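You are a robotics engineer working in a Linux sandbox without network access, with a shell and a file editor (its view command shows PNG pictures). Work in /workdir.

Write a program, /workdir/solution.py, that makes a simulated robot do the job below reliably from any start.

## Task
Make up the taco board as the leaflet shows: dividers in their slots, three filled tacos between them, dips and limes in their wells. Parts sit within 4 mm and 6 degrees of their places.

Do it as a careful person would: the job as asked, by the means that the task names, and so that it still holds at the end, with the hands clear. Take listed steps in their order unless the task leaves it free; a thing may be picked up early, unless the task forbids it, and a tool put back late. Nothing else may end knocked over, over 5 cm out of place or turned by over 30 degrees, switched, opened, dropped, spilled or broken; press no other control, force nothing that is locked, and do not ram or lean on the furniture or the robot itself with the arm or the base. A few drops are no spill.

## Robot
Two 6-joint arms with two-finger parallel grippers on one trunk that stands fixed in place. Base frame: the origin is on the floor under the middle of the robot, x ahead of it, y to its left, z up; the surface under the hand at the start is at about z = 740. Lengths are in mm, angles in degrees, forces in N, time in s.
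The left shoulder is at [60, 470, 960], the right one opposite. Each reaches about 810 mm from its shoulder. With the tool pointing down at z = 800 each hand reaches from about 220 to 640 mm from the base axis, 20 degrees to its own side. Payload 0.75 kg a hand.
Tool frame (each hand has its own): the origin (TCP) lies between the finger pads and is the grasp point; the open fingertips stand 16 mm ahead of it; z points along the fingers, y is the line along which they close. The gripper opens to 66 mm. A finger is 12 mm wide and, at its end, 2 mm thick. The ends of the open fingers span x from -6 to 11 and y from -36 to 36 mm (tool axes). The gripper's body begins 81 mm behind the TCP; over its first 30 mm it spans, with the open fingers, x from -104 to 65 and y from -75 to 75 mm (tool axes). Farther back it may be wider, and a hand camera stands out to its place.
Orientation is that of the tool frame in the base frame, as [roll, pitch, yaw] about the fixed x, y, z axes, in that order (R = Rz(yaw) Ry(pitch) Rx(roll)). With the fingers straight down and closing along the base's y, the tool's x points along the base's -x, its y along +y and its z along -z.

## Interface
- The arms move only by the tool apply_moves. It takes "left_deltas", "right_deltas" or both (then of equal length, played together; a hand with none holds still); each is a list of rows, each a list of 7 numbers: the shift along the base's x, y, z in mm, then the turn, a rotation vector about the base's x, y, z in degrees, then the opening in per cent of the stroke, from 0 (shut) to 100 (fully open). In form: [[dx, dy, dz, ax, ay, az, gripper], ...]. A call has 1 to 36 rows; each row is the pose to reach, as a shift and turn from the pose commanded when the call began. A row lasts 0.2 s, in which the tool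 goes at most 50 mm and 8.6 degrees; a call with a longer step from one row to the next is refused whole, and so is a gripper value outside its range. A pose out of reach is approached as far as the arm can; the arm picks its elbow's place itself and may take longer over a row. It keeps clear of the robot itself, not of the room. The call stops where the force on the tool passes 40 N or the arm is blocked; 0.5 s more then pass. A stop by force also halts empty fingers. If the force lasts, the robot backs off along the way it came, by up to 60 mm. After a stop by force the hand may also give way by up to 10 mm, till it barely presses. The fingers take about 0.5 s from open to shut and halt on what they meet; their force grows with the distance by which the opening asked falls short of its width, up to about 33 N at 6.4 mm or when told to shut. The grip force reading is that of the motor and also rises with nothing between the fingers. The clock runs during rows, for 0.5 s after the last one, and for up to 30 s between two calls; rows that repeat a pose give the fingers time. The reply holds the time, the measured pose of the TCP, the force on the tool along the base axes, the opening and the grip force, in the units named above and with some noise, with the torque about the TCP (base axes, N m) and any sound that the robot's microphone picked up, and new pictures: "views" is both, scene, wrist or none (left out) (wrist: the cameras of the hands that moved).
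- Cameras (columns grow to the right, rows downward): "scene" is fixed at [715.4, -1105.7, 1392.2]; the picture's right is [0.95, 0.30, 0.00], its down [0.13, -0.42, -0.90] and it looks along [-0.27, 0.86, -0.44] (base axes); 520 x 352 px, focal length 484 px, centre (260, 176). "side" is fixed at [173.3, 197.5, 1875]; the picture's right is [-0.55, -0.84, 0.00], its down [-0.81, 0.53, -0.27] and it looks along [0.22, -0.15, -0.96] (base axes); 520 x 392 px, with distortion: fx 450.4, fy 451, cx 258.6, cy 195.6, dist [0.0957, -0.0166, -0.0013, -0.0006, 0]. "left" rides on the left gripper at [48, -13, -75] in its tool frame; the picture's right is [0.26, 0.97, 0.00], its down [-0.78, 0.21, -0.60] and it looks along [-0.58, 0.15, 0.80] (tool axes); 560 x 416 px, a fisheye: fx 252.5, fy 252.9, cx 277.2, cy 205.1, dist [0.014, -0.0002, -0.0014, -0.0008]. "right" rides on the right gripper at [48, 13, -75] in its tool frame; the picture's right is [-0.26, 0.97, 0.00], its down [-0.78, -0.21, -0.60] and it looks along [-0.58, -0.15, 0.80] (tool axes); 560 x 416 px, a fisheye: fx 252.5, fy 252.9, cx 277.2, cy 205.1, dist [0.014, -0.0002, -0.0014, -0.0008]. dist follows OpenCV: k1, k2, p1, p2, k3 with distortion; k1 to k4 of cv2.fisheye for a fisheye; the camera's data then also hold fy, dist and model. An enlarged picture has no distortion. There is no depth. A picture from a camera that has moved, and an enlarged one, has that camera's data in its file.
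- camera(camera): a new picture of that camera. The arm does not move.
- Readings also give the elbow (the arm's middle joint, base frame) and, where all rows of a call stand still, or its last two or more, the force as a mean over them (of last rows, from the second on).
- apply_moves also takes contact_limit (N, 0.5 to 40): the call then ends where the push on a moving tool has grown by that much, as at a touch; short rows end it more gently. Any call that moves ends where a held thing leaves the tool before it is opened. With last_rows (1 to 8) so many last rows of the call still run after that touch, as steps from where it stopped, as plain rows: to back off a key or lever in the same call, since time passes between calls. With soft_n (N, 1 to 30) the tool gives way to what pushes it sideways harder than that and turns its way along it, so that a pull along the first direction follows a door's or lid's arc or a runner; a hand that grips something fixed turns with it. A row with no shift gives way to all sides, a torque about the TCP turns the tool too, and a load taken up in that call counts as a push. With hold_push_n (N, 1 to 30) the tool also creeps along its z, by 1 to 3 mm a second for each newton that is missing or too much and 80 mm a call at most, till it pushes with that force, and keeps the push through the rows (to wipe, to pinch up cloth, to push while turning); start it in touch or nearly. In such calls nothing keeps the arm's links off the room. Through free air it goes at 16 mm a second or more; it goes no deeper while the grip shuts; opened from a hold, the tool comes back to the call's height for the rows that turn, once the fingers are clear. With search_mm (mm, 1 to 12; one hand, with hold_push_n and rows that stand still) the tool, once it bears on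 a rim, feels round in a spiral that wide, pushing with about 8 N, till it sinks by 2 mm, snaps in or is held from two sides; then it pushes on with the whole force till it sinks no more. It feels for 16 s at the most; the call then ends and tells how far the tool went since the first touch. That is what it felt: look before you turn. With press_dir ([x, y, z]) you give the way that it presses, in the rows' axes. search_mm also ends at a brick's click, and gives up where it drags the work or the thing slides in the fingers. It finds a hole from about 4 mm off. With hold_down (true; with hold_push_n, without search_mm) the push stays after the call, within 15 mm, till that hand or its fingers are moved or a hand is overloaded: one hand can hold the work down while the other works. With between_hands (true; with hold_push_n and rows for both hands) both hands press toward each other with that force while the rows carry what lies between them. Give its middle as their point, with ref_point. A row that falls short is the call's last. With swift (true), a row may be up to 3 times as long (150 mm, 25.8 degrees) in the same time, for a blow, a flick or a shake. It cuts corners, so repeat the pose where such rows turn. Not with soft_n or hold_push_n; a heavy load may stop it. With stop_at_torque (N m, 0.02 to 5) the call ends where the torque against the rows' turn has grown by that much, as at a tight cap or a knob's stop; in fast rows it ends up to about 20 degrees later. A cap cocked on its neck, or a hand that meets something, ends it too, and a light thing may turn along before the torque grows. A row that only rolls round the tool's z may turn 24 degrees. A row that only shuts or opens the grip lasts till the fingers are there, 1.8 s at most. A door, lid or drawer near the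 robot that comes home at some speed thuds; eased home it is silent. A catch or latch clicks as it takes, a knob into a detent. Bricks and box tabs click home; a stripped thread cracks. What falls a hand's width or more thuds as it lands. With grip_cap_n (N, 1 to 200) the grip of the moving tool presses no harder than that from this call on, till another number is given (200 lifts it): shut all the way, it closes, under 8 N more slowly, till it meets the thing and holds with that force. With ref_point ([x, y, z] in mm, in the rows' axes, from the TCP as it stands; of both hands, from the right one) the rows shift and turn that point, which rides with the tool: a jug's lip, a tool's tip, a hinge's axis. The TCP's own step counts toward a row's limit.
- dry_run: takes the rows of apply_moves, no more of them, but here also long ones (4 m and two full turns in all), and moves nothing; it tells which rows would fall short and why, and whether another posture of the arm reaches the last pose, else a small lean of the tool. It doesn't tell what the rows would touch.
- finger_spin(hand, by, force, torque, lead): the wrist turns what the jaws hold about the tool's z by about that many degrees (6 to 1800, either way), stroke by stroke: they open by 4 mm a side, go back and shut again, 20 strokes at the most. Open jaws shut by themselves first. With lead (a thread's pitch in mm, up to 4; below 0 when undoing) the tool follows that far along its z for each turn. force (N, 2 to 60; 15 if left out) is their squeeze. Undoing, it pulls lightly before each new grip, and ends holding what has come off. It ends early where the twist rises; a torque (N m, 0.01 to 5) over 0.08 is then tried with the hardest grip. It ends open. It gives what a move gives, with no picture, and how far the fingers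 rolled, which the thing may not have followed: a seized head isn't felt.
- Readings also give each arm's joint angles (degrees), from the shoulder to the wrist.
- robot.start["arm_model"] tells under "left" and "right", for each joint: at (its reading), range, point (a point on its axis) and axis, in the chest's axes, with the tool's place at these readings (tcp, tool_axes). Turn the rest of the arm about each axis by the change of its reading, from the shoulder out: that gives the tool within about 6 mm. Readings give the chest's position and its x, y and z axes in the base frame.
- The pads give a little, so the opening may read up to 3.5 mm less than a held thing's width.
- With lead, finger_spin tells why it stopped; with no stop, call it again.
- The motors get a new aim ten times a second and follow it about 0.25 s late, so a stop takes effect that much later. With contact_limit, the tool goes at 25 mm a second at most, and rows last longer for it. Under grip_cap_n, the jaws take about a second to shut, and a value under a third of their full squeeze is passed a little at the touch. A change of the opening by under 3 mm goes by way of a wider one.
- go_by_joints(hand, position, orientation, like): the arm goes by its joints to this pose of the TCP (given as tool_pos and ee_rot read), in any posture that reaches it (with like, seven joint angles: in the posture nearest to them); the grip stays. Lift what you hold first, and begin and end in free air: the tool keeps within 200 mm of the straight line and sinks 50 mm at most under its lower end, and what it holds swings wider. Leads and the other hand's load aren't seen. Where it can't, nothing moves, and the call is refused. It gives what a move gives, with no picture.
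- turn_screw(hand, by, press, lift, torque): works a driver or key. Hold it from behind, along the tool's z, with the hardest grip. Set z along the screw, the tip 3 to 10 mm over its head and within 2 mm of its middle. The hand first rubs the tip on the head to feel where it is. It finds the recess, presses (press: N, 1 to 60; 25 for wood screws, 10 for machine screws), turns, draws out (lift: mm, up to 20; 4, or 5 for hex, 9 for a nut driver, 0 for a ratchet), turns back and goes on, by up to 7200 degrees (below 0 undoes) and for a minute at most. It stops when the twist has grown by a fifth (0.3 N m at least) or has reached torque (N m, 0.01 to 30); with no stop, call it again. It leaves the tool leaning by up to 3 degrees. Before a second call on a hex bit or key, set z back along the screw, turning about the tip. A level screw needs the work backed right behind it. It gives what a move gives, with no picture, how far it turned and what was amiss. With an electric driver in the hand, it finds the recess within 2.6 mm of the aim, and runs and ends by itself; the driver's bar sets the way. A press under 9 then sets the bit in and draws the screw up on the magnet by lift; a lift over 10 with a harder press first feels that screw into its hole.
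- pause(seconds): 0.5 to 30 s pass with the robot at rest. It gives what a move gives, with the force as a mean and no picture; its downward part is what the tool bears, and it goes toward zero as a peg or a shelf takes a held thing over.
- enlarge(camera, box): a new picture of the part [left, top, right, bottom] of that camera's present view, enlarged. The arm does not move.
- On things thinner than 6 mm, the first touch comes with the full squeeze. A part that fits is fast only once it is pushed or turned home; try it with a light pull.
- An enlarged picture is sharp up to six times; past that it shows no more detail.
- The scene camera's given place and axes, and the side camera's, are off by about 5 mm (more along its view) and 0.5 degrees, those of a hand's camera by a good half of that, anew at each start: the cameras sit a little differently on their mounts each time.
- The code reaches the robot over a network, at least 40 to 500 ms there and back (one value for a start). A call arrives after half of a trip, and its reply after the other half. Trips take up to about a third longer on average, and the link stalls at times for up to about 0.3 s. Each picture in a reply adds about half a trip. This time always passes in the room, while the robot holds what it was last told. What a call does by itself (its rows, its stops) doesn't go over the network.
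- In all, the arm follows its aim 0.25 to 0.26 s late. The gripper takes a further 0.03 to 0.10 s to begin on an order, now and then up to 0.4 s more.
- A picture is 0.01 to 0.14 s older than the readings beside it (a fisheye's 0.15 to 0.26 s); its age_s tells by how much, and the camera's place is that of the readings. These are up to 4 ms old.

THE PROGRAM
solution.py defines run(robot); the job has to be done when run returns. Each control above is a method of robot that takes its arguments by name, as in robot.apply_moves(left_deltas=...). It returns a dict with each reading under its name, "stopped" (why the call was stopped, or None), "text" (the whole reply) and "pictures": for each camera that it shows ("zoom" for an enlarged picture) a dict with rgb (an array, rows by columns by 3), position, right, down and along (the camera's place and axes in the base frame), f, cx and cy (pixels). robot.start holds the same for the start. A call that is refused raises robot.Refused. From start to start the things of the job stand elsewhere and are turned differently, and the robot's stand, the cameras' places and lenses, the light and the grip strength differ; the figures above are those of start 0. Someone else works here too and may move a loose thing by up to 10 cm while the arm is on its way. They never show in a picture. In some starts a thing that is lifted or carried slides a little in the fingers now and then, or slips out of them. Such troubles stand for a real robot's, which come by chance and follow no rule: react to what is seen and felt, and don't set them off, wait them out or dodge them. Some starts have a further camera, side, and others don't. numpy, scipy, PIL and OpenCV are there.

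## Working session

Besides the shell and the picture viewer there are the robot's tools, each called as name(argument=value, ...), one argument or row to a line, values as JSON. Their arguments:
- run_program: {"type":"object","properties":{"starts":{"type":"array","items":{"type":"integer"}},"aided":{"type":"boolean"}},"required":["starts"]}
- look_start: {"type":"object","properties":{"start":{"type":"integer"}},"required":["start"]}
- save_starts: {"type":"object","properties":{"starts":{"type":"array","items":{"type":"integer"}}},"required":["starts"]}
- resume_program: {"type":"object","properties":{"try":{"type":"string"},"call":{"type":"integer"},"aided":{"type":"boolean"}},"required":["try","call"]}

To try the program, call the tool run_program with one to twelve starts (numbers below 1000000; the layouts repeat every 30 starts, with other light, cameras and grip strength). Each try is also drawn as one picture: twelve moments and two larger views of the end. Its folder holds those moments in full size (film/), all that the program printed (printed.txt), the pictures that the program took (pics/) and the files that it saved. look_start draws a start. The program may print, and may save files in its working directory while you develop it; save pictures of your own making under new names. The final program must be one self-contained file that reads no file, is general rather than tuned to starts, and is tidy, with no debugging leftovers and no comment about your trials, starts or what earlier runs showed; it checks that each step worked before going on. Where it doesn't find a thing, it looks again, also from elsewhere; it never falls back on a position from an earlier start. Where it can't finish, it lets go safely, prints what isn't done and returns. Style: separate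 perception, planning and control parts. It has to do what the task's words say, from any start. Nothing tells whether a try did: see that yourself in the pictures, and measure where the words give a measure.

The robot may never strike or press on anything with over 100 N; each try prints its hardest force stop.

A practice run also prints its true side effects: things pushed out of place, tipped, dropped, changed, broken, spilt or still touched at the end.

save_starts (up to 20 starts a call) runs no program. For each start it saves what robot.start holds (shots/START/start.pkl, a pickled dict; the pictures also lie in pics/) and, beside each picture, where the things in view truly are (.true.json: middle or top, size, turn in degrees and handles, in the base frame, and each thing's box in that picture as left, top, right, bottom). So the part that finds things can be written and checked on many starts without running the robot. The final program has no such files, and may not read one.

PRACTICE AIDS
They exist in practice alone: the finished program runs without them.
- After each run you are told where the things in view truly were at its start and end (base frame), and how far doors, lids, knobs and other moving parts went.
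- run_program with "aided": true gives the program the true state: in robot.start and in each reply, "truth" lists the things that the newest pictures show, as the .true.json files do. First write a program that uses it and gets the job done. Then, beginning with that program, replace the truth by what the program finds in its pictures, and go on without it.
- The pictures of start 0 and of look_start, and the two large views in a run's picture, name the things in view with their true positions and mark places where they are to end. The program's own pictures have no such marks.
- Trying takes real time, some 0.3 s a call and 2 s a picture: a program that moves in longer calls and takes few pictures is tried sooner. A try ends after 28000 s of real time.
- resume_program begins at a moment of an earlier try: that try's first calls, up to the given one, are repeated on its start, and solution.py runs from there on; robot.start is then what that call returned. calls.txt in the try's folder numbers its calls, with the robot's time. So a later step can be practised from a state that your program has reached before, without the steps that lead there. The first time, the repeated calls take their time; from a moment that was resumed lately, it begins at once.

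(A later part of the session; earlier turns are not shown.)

```bash
cd /workdir && cat > solution.py <<'E'
import numpy as np, cv2, pickle
def save(n, r, k='zoom'):
    p=r['pictures'][k]
    cv2.imwrite(n+'.png', p['rgb'][:,:,::-1])
    print(n, {a:(b if a!='rgb' else b.shape) for a,b in p.items()}, r['time'] if 'time' in r else None)
def run(robot):
    print(robot.start.keys())
    print(robot.start.get('truth'))
    r=robot.enlarge(camera='side', box=[55,0,275,165]); save('z_leaf', r); print(r['text']); print(r.keys())
    save('z_leaf1', robot.enlarge(camera='side', box=[70,50,170,125]))
    save('z_leaf2', robot.enlarge(camera='side', box=[155,10,255,85]))
    save('z_leaf3', robot.enlarge(camera='side', box=[95,95,195,170]))
    save('z_leaf4', robot.enlarge(camera='side', box=[170,55,270,130]))
    save('z_l1', robot.enlarge(camera='left', box=[90,220,330,416]))
    save('z_l2', robot.enlarge(camera='left', box=[195,235,305,315]))
    save('z_l3', robot.enlarge(camera='left', box=[80,0,420,230]))
    save('z_r1', robot.enlarge(camera='right', box=[100,0,400,240]))
    save('z_s1', robot.enlarge(camera='scene', box=[160,170,400,330]))
    save('z_s2', robot.enlarge(camera='scene', box=[270,110,380,185]))
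    save('z_s3', robot.enlarge(camera='side', box=[30,200,200,370]))
    save('z_s4', robot.enlarge(camera='side', box=[250,50,450,250]))
E
```

```text
(no output)
```

run_program(
  starts=[0],
  aided=true,
)

```text
start 0: the program ran to its end; ended at 8 s after 13 calls; force stops 0; side effects: none; picture: runs/003_start0/film.png
truly, at the start (base frame, mm): taco board middle [451.0, 94.0, 752.0], turned -89.0 degrees; taco divider middle [359.0, 518.0, 766.0], turned -90.0 degrees; taco divider middle [359.0, 458.0, 766.0], turned -90.0 degrees; taco divider middle [359.0, 398.0, 766.0], turned -90.0 degrees; taco divider middle [359.0, 338.0, 766.0], turned -90.0 degrees; stand-up shell middle [546.0, 505.0, 774.0], turned 86.0 degrees; taco meat portion middle [547.0, -128.0, 754.0], turned -90.0 degrees; cheese stick middle [310.0, 12.0, 746.0], turned 180.0 degrees; tomato slice middle [608.0, 63.0, 746.0], turned 175.0 degrees; stand-up shell middle [519.0, 428.0, 774.0], turned -90.0 degrees; taco meat portion middle [547.0, -184.0, 754.0], turned -90.0 degrees; cheese stick middle [381.0, -184.0, 750.0], turned 111.0 degrees; avocado slice middle [258.0, -74.0, 746.0], turned -9.0 degrees; stand-up shell middle [519.0, 343.0, 774.0], turned -90.0 degrees; taco meat portion middle [547.0, -240.0, 754.0], turned -90.0 degrees; cheese stick middle [406.0, -309.0, 750.0], turned 27.0 degrees
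truly, at the end (base frame, mm): taco board middle [451.0, 94.0, 752.0], turned -89.0 degrees; taco divider middle [359.0, 518.0, 766.0], turned -90.0 degrees; taco divider middle [359.0, 458.0, 766.0], turned -90.0 degrees; taco divider middle [359.0, 398.0, 766.0], turned -90.0 degrees; taco divider middle [359.0, 338.0, 766.0], turned -90.0 degrees; stand-up shell middle [546.0, 505.0, 774.0], turned 86.0 degrees; taco meat portion middle [547.0, -128.0, 754.0], turned -90.0 degrees; cheese stick middle [310.0, 12.0, 746.0], turned 180.0 degrees; tomato slice middle [608.0, 63.0, 746.0], turned 175.0 degrees; stand-up shell middle [519.0, 428.0, 774.0], turned -90.0 degrees; taco meat portion middle [547.0, -184.0, 754.0], turned -90.0 degrees; cheese stick middle [381.0, -184.0, 750.0], turned 111.0 degrees; avocado slice middle [258.0, -74.0, 746.0], turned -9.0 degrees; stand-up shell middle [519.0, 343.0, 774.0], turned -90.0 degrees; taco meat portion middle [547.0, -240.0, 754.0], turned -90.0 degrees; cheese stick middle [406.0, -309.0, 750.0], turned 27.0 degrees
 0.2244, -0.1467, -0.9634]), 'f': 2365.5, 'cx': 849.6, 'cy': 523.6, 'age_s': 0.075, 'rgb': (392, 520, 3)} None
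z_leaf4 {'position': array([ 173.3,  197.5, 1875. ]), 'right': array([-0.5472, -0.837 ,  0.    ]), 'down': array([-0.8063,  0.5272, -0.2681]), 'along': array([ 0.2244, -0.1467, -0.9634]), 'f': 2356.5, 'cx': 460.4, 'cy': 729.7, 'age_s': 0.056, 'rgb': (392, 520, 3)} None
z_l1 {'position': array([ 349.4,  115.2, 1034.1]), 'right': array([-0.2544,  0.967 ,  0.0128]), 'down': array([0.7821, 0.198 , 0.5909]), 'along': array([ 0.5689,  0.1604, -0.8066]), 'f': 352.3, 'cx': 462.0, 'cy': 9.4, 'age_s': 0.197, 'rgb': (560, 560, 3)} None
z_l2 {'position': array([ 349.4,  115.2, 1034.1]), 'right': array([-0.2543,  0.967 ,  0.0127]), 'down': array([0.7821, 0.198 , 0.591 ]), 'along': array([ 0.5689,  0.1603, -0.8066]), 'f': 1171.7, 'cx': 421.6, 'cy': -71.4, 'age_s': 0.185, 'rgb': (560, 560, 3)} None
z_l3 {'position': array([ 349.4,  115.2, 1034.2]), 'right': array([-0.2543,  0.967 ,  0.0126]), 'down': array([0.782 , 0.198 , 0.5909]), 'along': array([ 0.569 ,  0.1602, -0.8066]), 'f': 248.7, 'cx': 349.0, 'cy': 445.6, 'age_s': 0.193, 'rgb': (560, 560, 3)} None
z_r1 {'position': array([ 355.5, -223.4, 1077.4]), 'right': array([ 0.2527,  0.9675, -0.0071]), 'down': array([ 0.7818, -0.1999,  0.5907]), 'along': array([ 0.5701, -0.1548, -0.8069]), 'f': 300.5, 'cx': 350.2, 'cy': 457.4, 'age_s': 0.175, 'rgb': (560, 560, 3)} None
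z_s1 {'position': array([  715.4, -1105.7,  1392.2]), 'right': array([0.9547, 0.2976, 0.    ]), 'down': array([ 0.1303, -0.4179, -0.8991]), 'along': array([-0.2676,  0.8584, -0.4377]), 'f': 1047.7, 'cx': 216.7, 'cy': 15.7, 'age_s': 0.073, 'rgb': (352, 520, 3)} None
z_s2 {'position': array([  715.4, -1105.7,  1392.2]), 'right': array([0.9547, 0.2976, 0.    ]), 'down': array([ 0.1303, -0.4179, -0.8991]), 'along': array([-0.2676,  0.8584, -0.4377]), 'f': 2269.5, 'cx': -45.1, 'cy': 309.8, 'age_s': 0.061, 'rgb': (352, 520, 3)} None
z_s3 {'position': array([ 173.3,  197.5, 1875. ]), 'right': array([-0.5472, -0.837 ,  0.    ]), 'down': array([-0.8063,  0.5272, -0.2681]), 'along': array([ 0.2244, -0.1467, -0.9634]), 'f': 1053.5, 'cx': 588.7, 'cy': -10.4, 'age_s': 0.083, 'rgb': (392, 520, 3)} None
z_s4 {'position': array([ 173.3,  197.5, 1875. ]), 'right': array([-0.5472, -0.837 ,  0.    ]), 'down': array([-0.8063,  0.5272, -0.2681]), 'along': array([ 0.2244, -0.1467, -0.9634]), 'f': 890.2, 'cx': 82.3, 'cy': 284.2, 'age_s': 0.078, 'rgb': (392, 520, 3)} None
```

```bash
cd /workdir && ls -R runs | head -70; head -c 1500 runs/003_start0/printed.txt; grep -v "^z_" runs/003_start0/printed.txt | tail -n +3 | head; cat runs/003_start0/calls.txt; cat > tmp/mont.py <<'E'
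import sys, cv2, numpy as np
def mont(files, out, cols=2, scale=1.0):
    ims=[cv2.imread(f) if isinstance(f,str) else f for f in files]
    if scale!=1: ims=[cv2.resize(i,None,fx=scale,fy=scale,interpolation=cv2.INTER_AREA if scale<1 else cv2.INTER_CUBIC) for i in ims]
    h=max(i.shape[0] for i in ims); w=max(i.shape[1] for i in ims)
    rows=(len(ims)+cols-1)//cols
    M=np.zeros((rows*h,cols*w,3),np.uint8)
    for k,i in enumerate(ims):
        M[k//cols*h:k//cols*h+i.shape[0], k%cols*w:k%cols*w+i.shape[1]]=i
    cv2.imwrite(out,M)
if __name__=='__main__':
    mont(sys.argv[4:], sys.argv[1], int(sys.argv[2]), float(sys.argv[3]))
E
cd runs/003_start0; python3 ../../tmp/mont.py ../../tmp/a.png 2 1.3 $(find . -name 'z_leaf[1-4].png' | sort)
```

```text
runs:
003_start0

runs/003_start0:
calls.txt
film
film.png
pics
printed.txt
solution.py
z_l1.png
z_l2.png
z_l3.png
z_leaf.png
z_leaf1.png
z_leaf2.png
z_leaf3.png
z_leaf4.png
z_r1.png
z_s1.png
z_s2.png
z_s3.png
z_s4.png

runs/003_start0/film:
00_0s.png
01_0s.png
02_0s.png
03_5s.png
04_5s.png
05_5s.png
06_5s.png
07_5s.png
08_5s.png
09_8s.png
10_8s.png
11_8s.png

runs/003_start0/pics:
000_left.json
000_left.png
000_right.json
000_right.png
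000_scene.json
000_scene.png
000_side.json
000_side.png
001_zoom.json
001_zoom.png
002_zoom.json
002_zoom.png
003_zoom.json
003_zoom.png
004_zoom.json
004_zoom.png
005_zoom.json
005_zoom.png
006_zoom.json
006_zoom.png
007_zoom.json
007_zoom.png
008_zoom.json
008_zoom.png
009_zoom.json
009_zoom.png
011_zoom.json
011_zoom.png
012_zoom.json
012_zoom.png
013_zoom.json
dict_keys(['stopped', 'text', 'time', 'left_tool_pos', 'left_ee_rot', 'left_contact_force', 'left_wrist_torque', 'left_opening', 'left_grip_force', 'left_joint angles', 'left_elbow', 'right_tool_pos', 'right_ee_rot', 'right_contact_force', 'right_wrist_torque', 'right_opening', 'right_grip_force', 'right_joint angles', 'right_elbow', 'chest position', 'chest axes', 'truth', 'pictures', 'arm_model'])
[{'name': 'taco board', 'centre': [451.0, 94.0, 752.0], 'size': [320.0, 220.0, 24.0], 'yaw': -89.0, 'tilt': 0, 'foot_top_z': [740.0, 764.0]}, {'name': 'taco divider', 'centre': [359.0, 518.0, 766.0], 'size': [18.0, 70.0, 44.0], 'yaw': -90.0, 'tilt': 0, 'foot_top_z': [744.0, 788.0]}, {'name': 'taco divider', 'centre': [359.0, 458.0, 766.0], 'size': [18.0, 70.0, 44.0], 'yaw': -90.0, 'tilt': 0, 'foot_top_z': [744.0, 788.0]}, {'name': 'taco divider', 'centre': [359.0, 398.0, 766.0], 'size': [18.0, 70.0, 44.0], 'yaw': -90.0, 'tilt': 0, 'foot_top_z': [744.0, 788.0]}, {'name': 'taco divider', 'centre': [359.0, 338.0, 766.0], 'size': [18.0, 70.0, 44.0], 'yaw': -90.0, 'tilt': 0, 'foot_top_z': [744.0, 788.0]}, {'name': 'stand-up shell', 'centre': [546.0, 505.0, 774.0], 'size': [51.0, 124.0, 59.0], 'yaw': 86.0, 'tilt': 0, 'foot_top_z': [744.0, 803.0]}, {'name': 'taco meat portion', 'centre': [547.0, -128.0, 754.0], 'size': [25.0, 99.0, 20.0], 'yaw': -90.0, 'tilt': 0, 'foot_top_z': [744.0, 764.0]}, {'name': 'cheese stick', 'centre':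 [310.0, 12.0, 746.0], 'size': [24.0, 84.0, 12.0], 'yaw': 1802.41 times; it has an f, cx and cy of its own
dict_keys(['stopped', 'text', '2.41 times; it has an f, cx and cy of its own', 'truth', 'pictures'])
1 0.2 s enlarge
2 0.9 s enlarge
3 1.5 s enlarge
4 2.1 s enlarge
5 2.7 s enlarge
6 3.5 s enlarge
7 4.1 s enlarge
8 4.7 s enlarge
9 5.3 s enlarge
10 5.9 s enlarge
11 6.5 s enlarge
12 7.0 s enlarge
13 7.6 s enlarge
```

View /workdir/tmp/a.png

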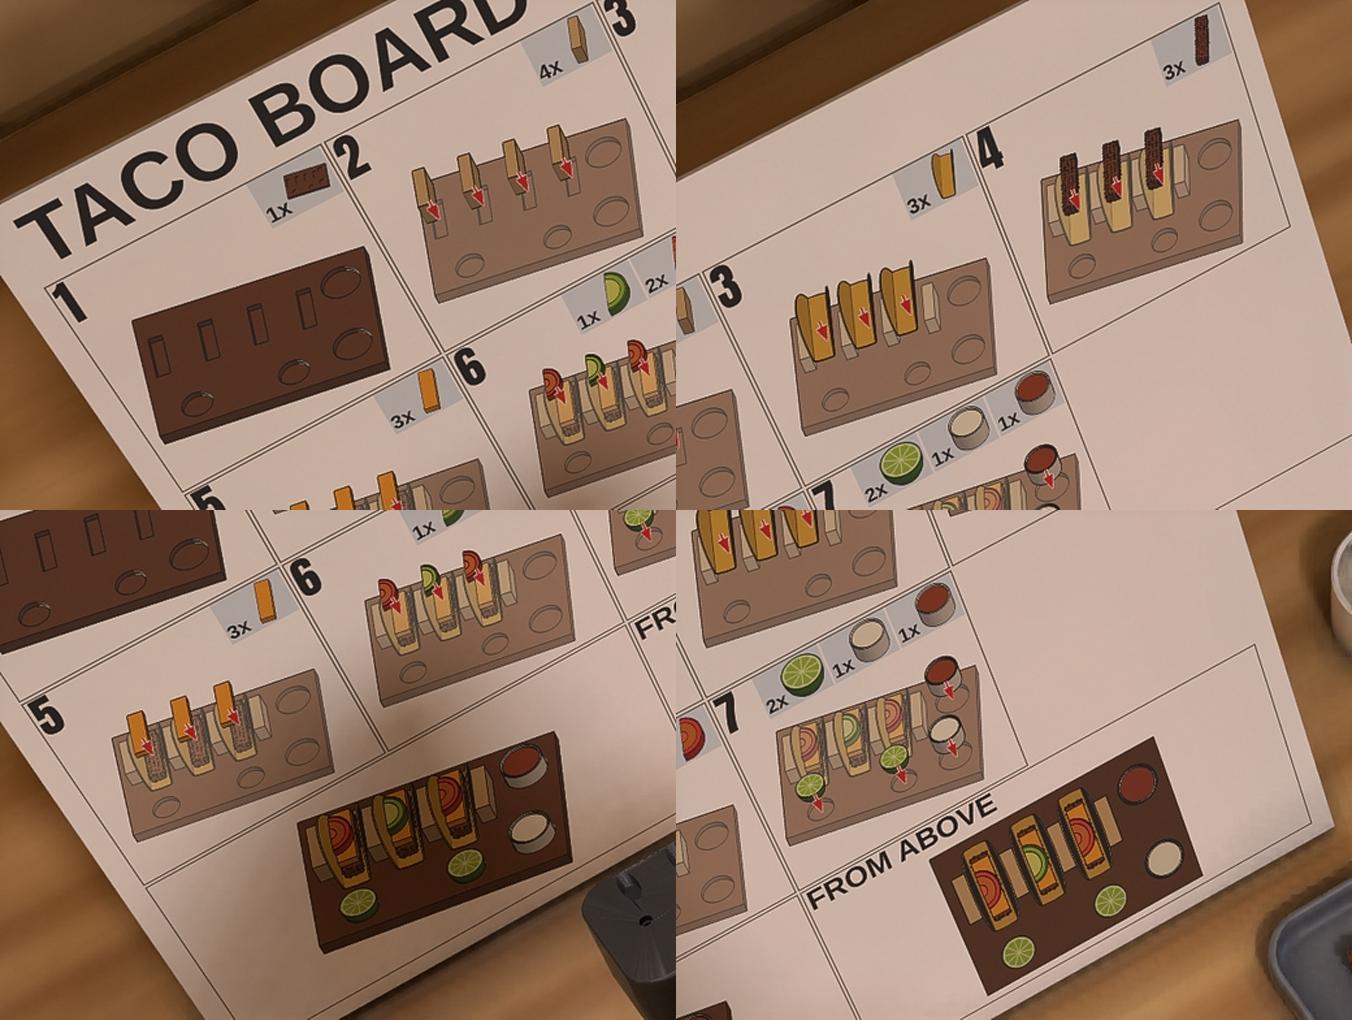

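```bash
cd /workdir/runs/003_start0; python3 ../../tmp/mont.py ../../tmp/a.png 2 1.4 z_s1.png z_s2.png z_s3.png z_s4.png;  python3 ../../tmp/mont.py ../../tmp/b.png 2 1.0 z_l1.png z_l2.png z_l3.png z_r1.png
```

```text
(no output)
```

View /workdir/tmp/a.png

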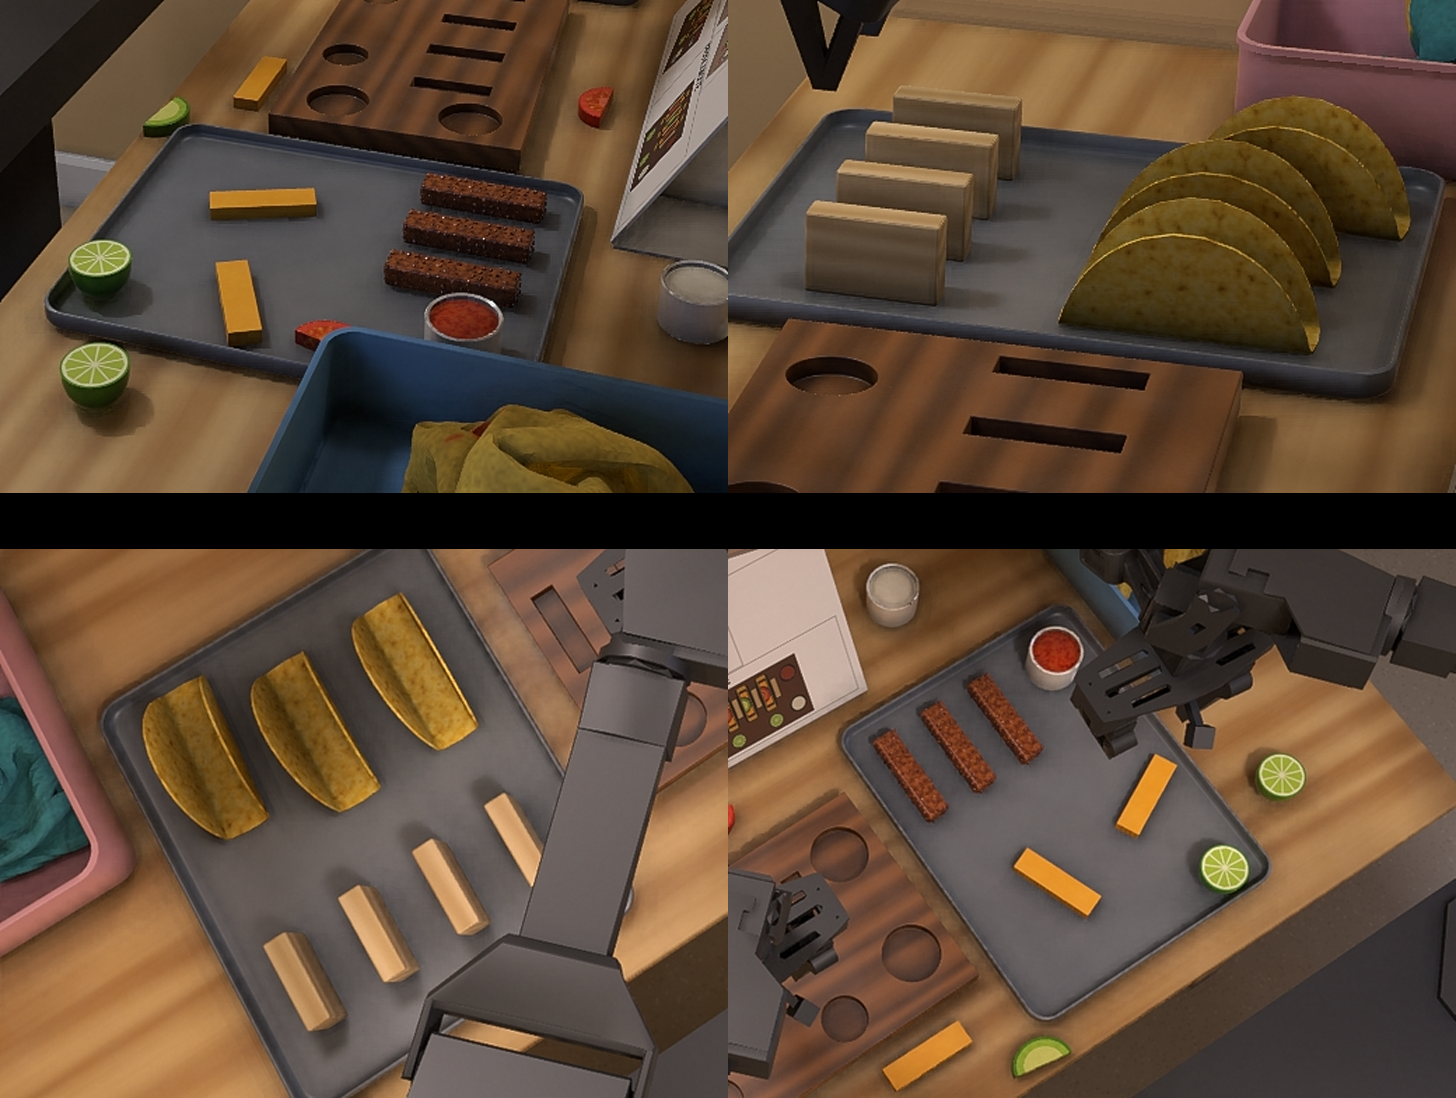

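View /workdir/tmp/b.png

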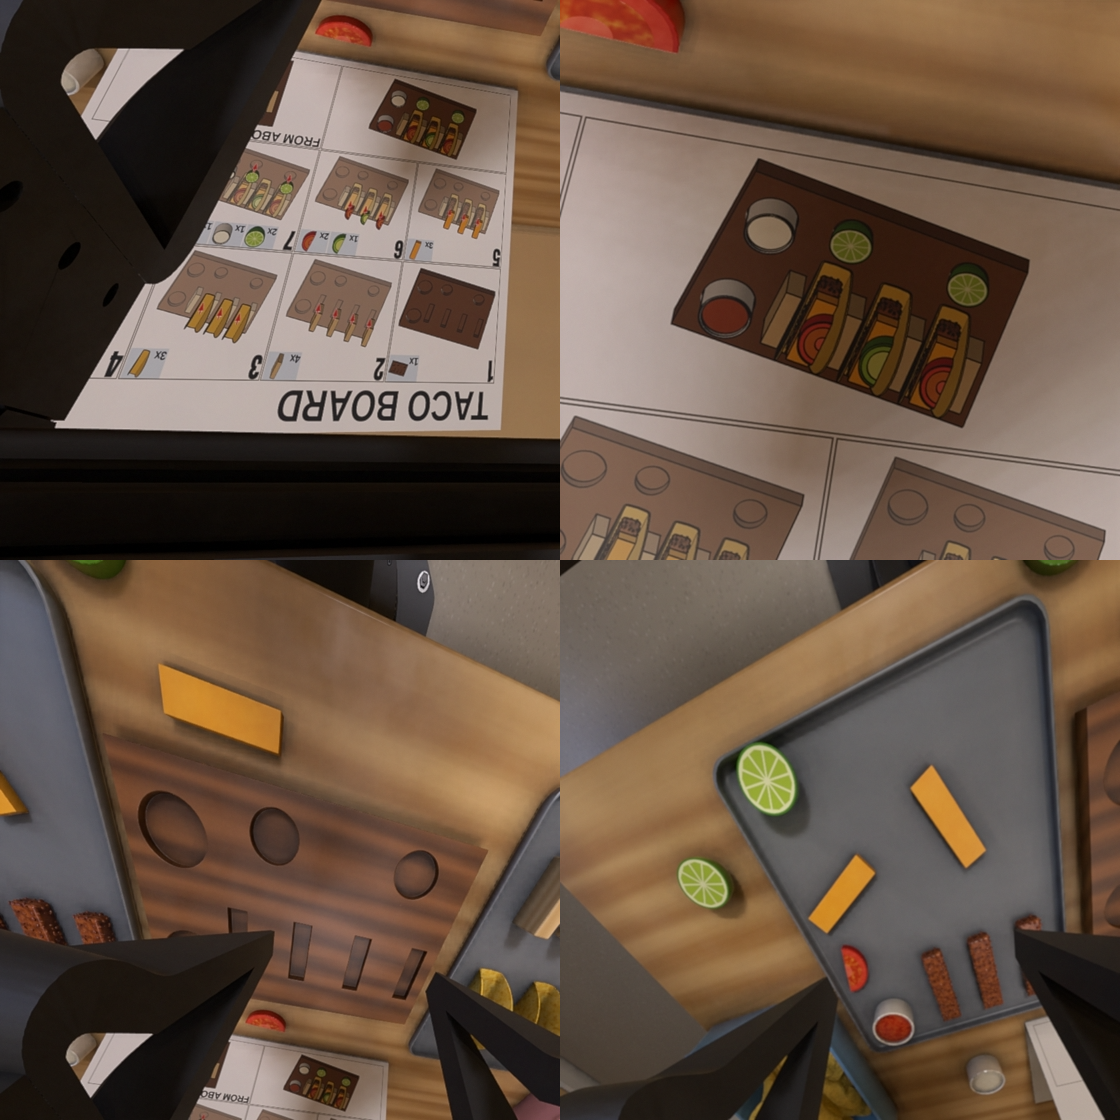

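View /workdir/runs/003_start0/film.png

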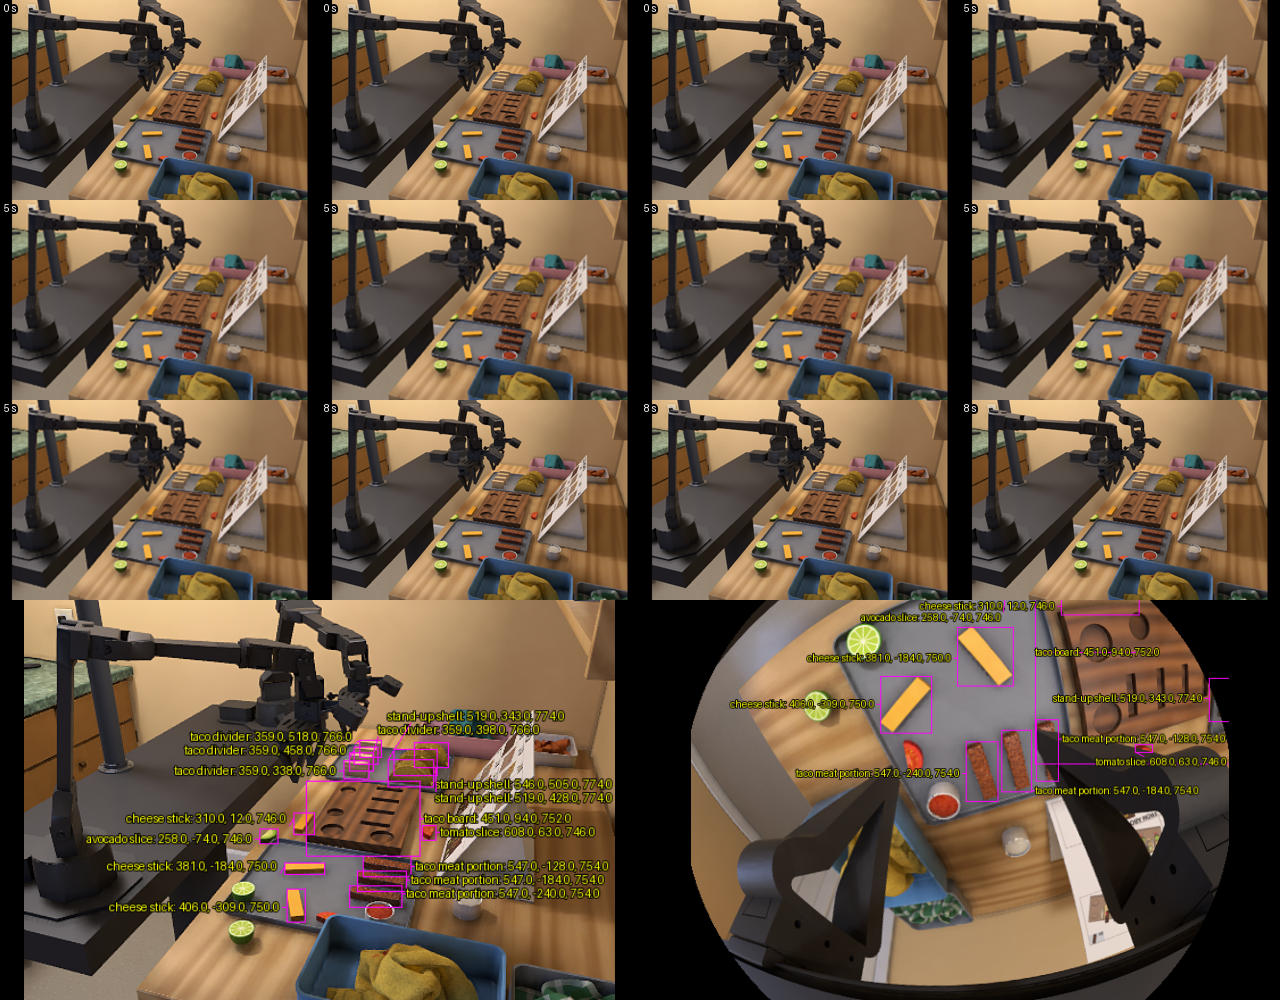

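```bash
cd /workdir && cat > tmp/cam.py <<'E'
import numpy as np, cv2, pickle, json, glob
def project(p, X):
    X=np.asarray(X,float)-np.array(p['position'])
    x=X@np.array(p['right']); y=X@np.array(p['down']); z=X@np.array(p['along'])
    m=p.get('model'); fy=p.get('fy',p['f'])
    if m=='fisheye':
        r=np.hypot(x,y); th=np.arctan2(r,z); k=p['dist']
        td=th*(1+k[0]*th**2+k[1]*th**4+k[2]*th**6+k[3]*th**8)
        s=td/np.maximum(r,1e-9); a,b=x*s,y*s
    else:
        a,b=x/z,y/z
        if m=='radial':
            k1,k2,p1,p2,k3=p['dist']; r2=a*a+b*b; g=1+k1*r2+k2*r2**2+k3*r2**3
            a,b=a*g+2*p1*a*b+p2*(r2+2*a*a), b*g+p1*(r2+2*b*b)+2*p2*a*b
    return np.stack([p['f']*a+p['cx'], fy*b+p['cy']],-1)
def ortho(p, x0=130,x1=850,y0=-620,y1=820,z=750,res=2.0):
    xs=np.arange(x1,x0,-res); ys=np.arange(y1,y0,-res)
    X,Y=np.meshgrid(xs,ys,indexing='ij')
    uv=project(p,np.stack([X,Y,np.full_like(X,z)],-1)).astype(np.float32)
    return cv2.remap(p['rgb'],uv[...,0],uv[...,1],cv2.INTER_CUBIC)[:,:,::-1].copy()
def start(s): return pickle.load(open(f'/workdir/shots/{s}/start.pkl','rb'))
def truth(s): return json.load(open(f'/workdir/shots/{s}/pics/000_scene.true.json'))['things']
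E
cat > tmp/t1.py <<'E'
import sys; sys.path.insert(0,'tmp')
from cam import *; from mont import mont
for k in range(3):
    ims=[]
    for s in range(k*10,k*10+10):
        o=ortho(start(s)['pictures']['side'],res=2.2); cv2.putText(o,str(s),(5,25),0,0.9,(255,255,255),2); ims.append(o)
    mont(ims,f'tmp/o{k}.png',2)
E
python3 tmp/t1.py
```

```text
(no output)
```

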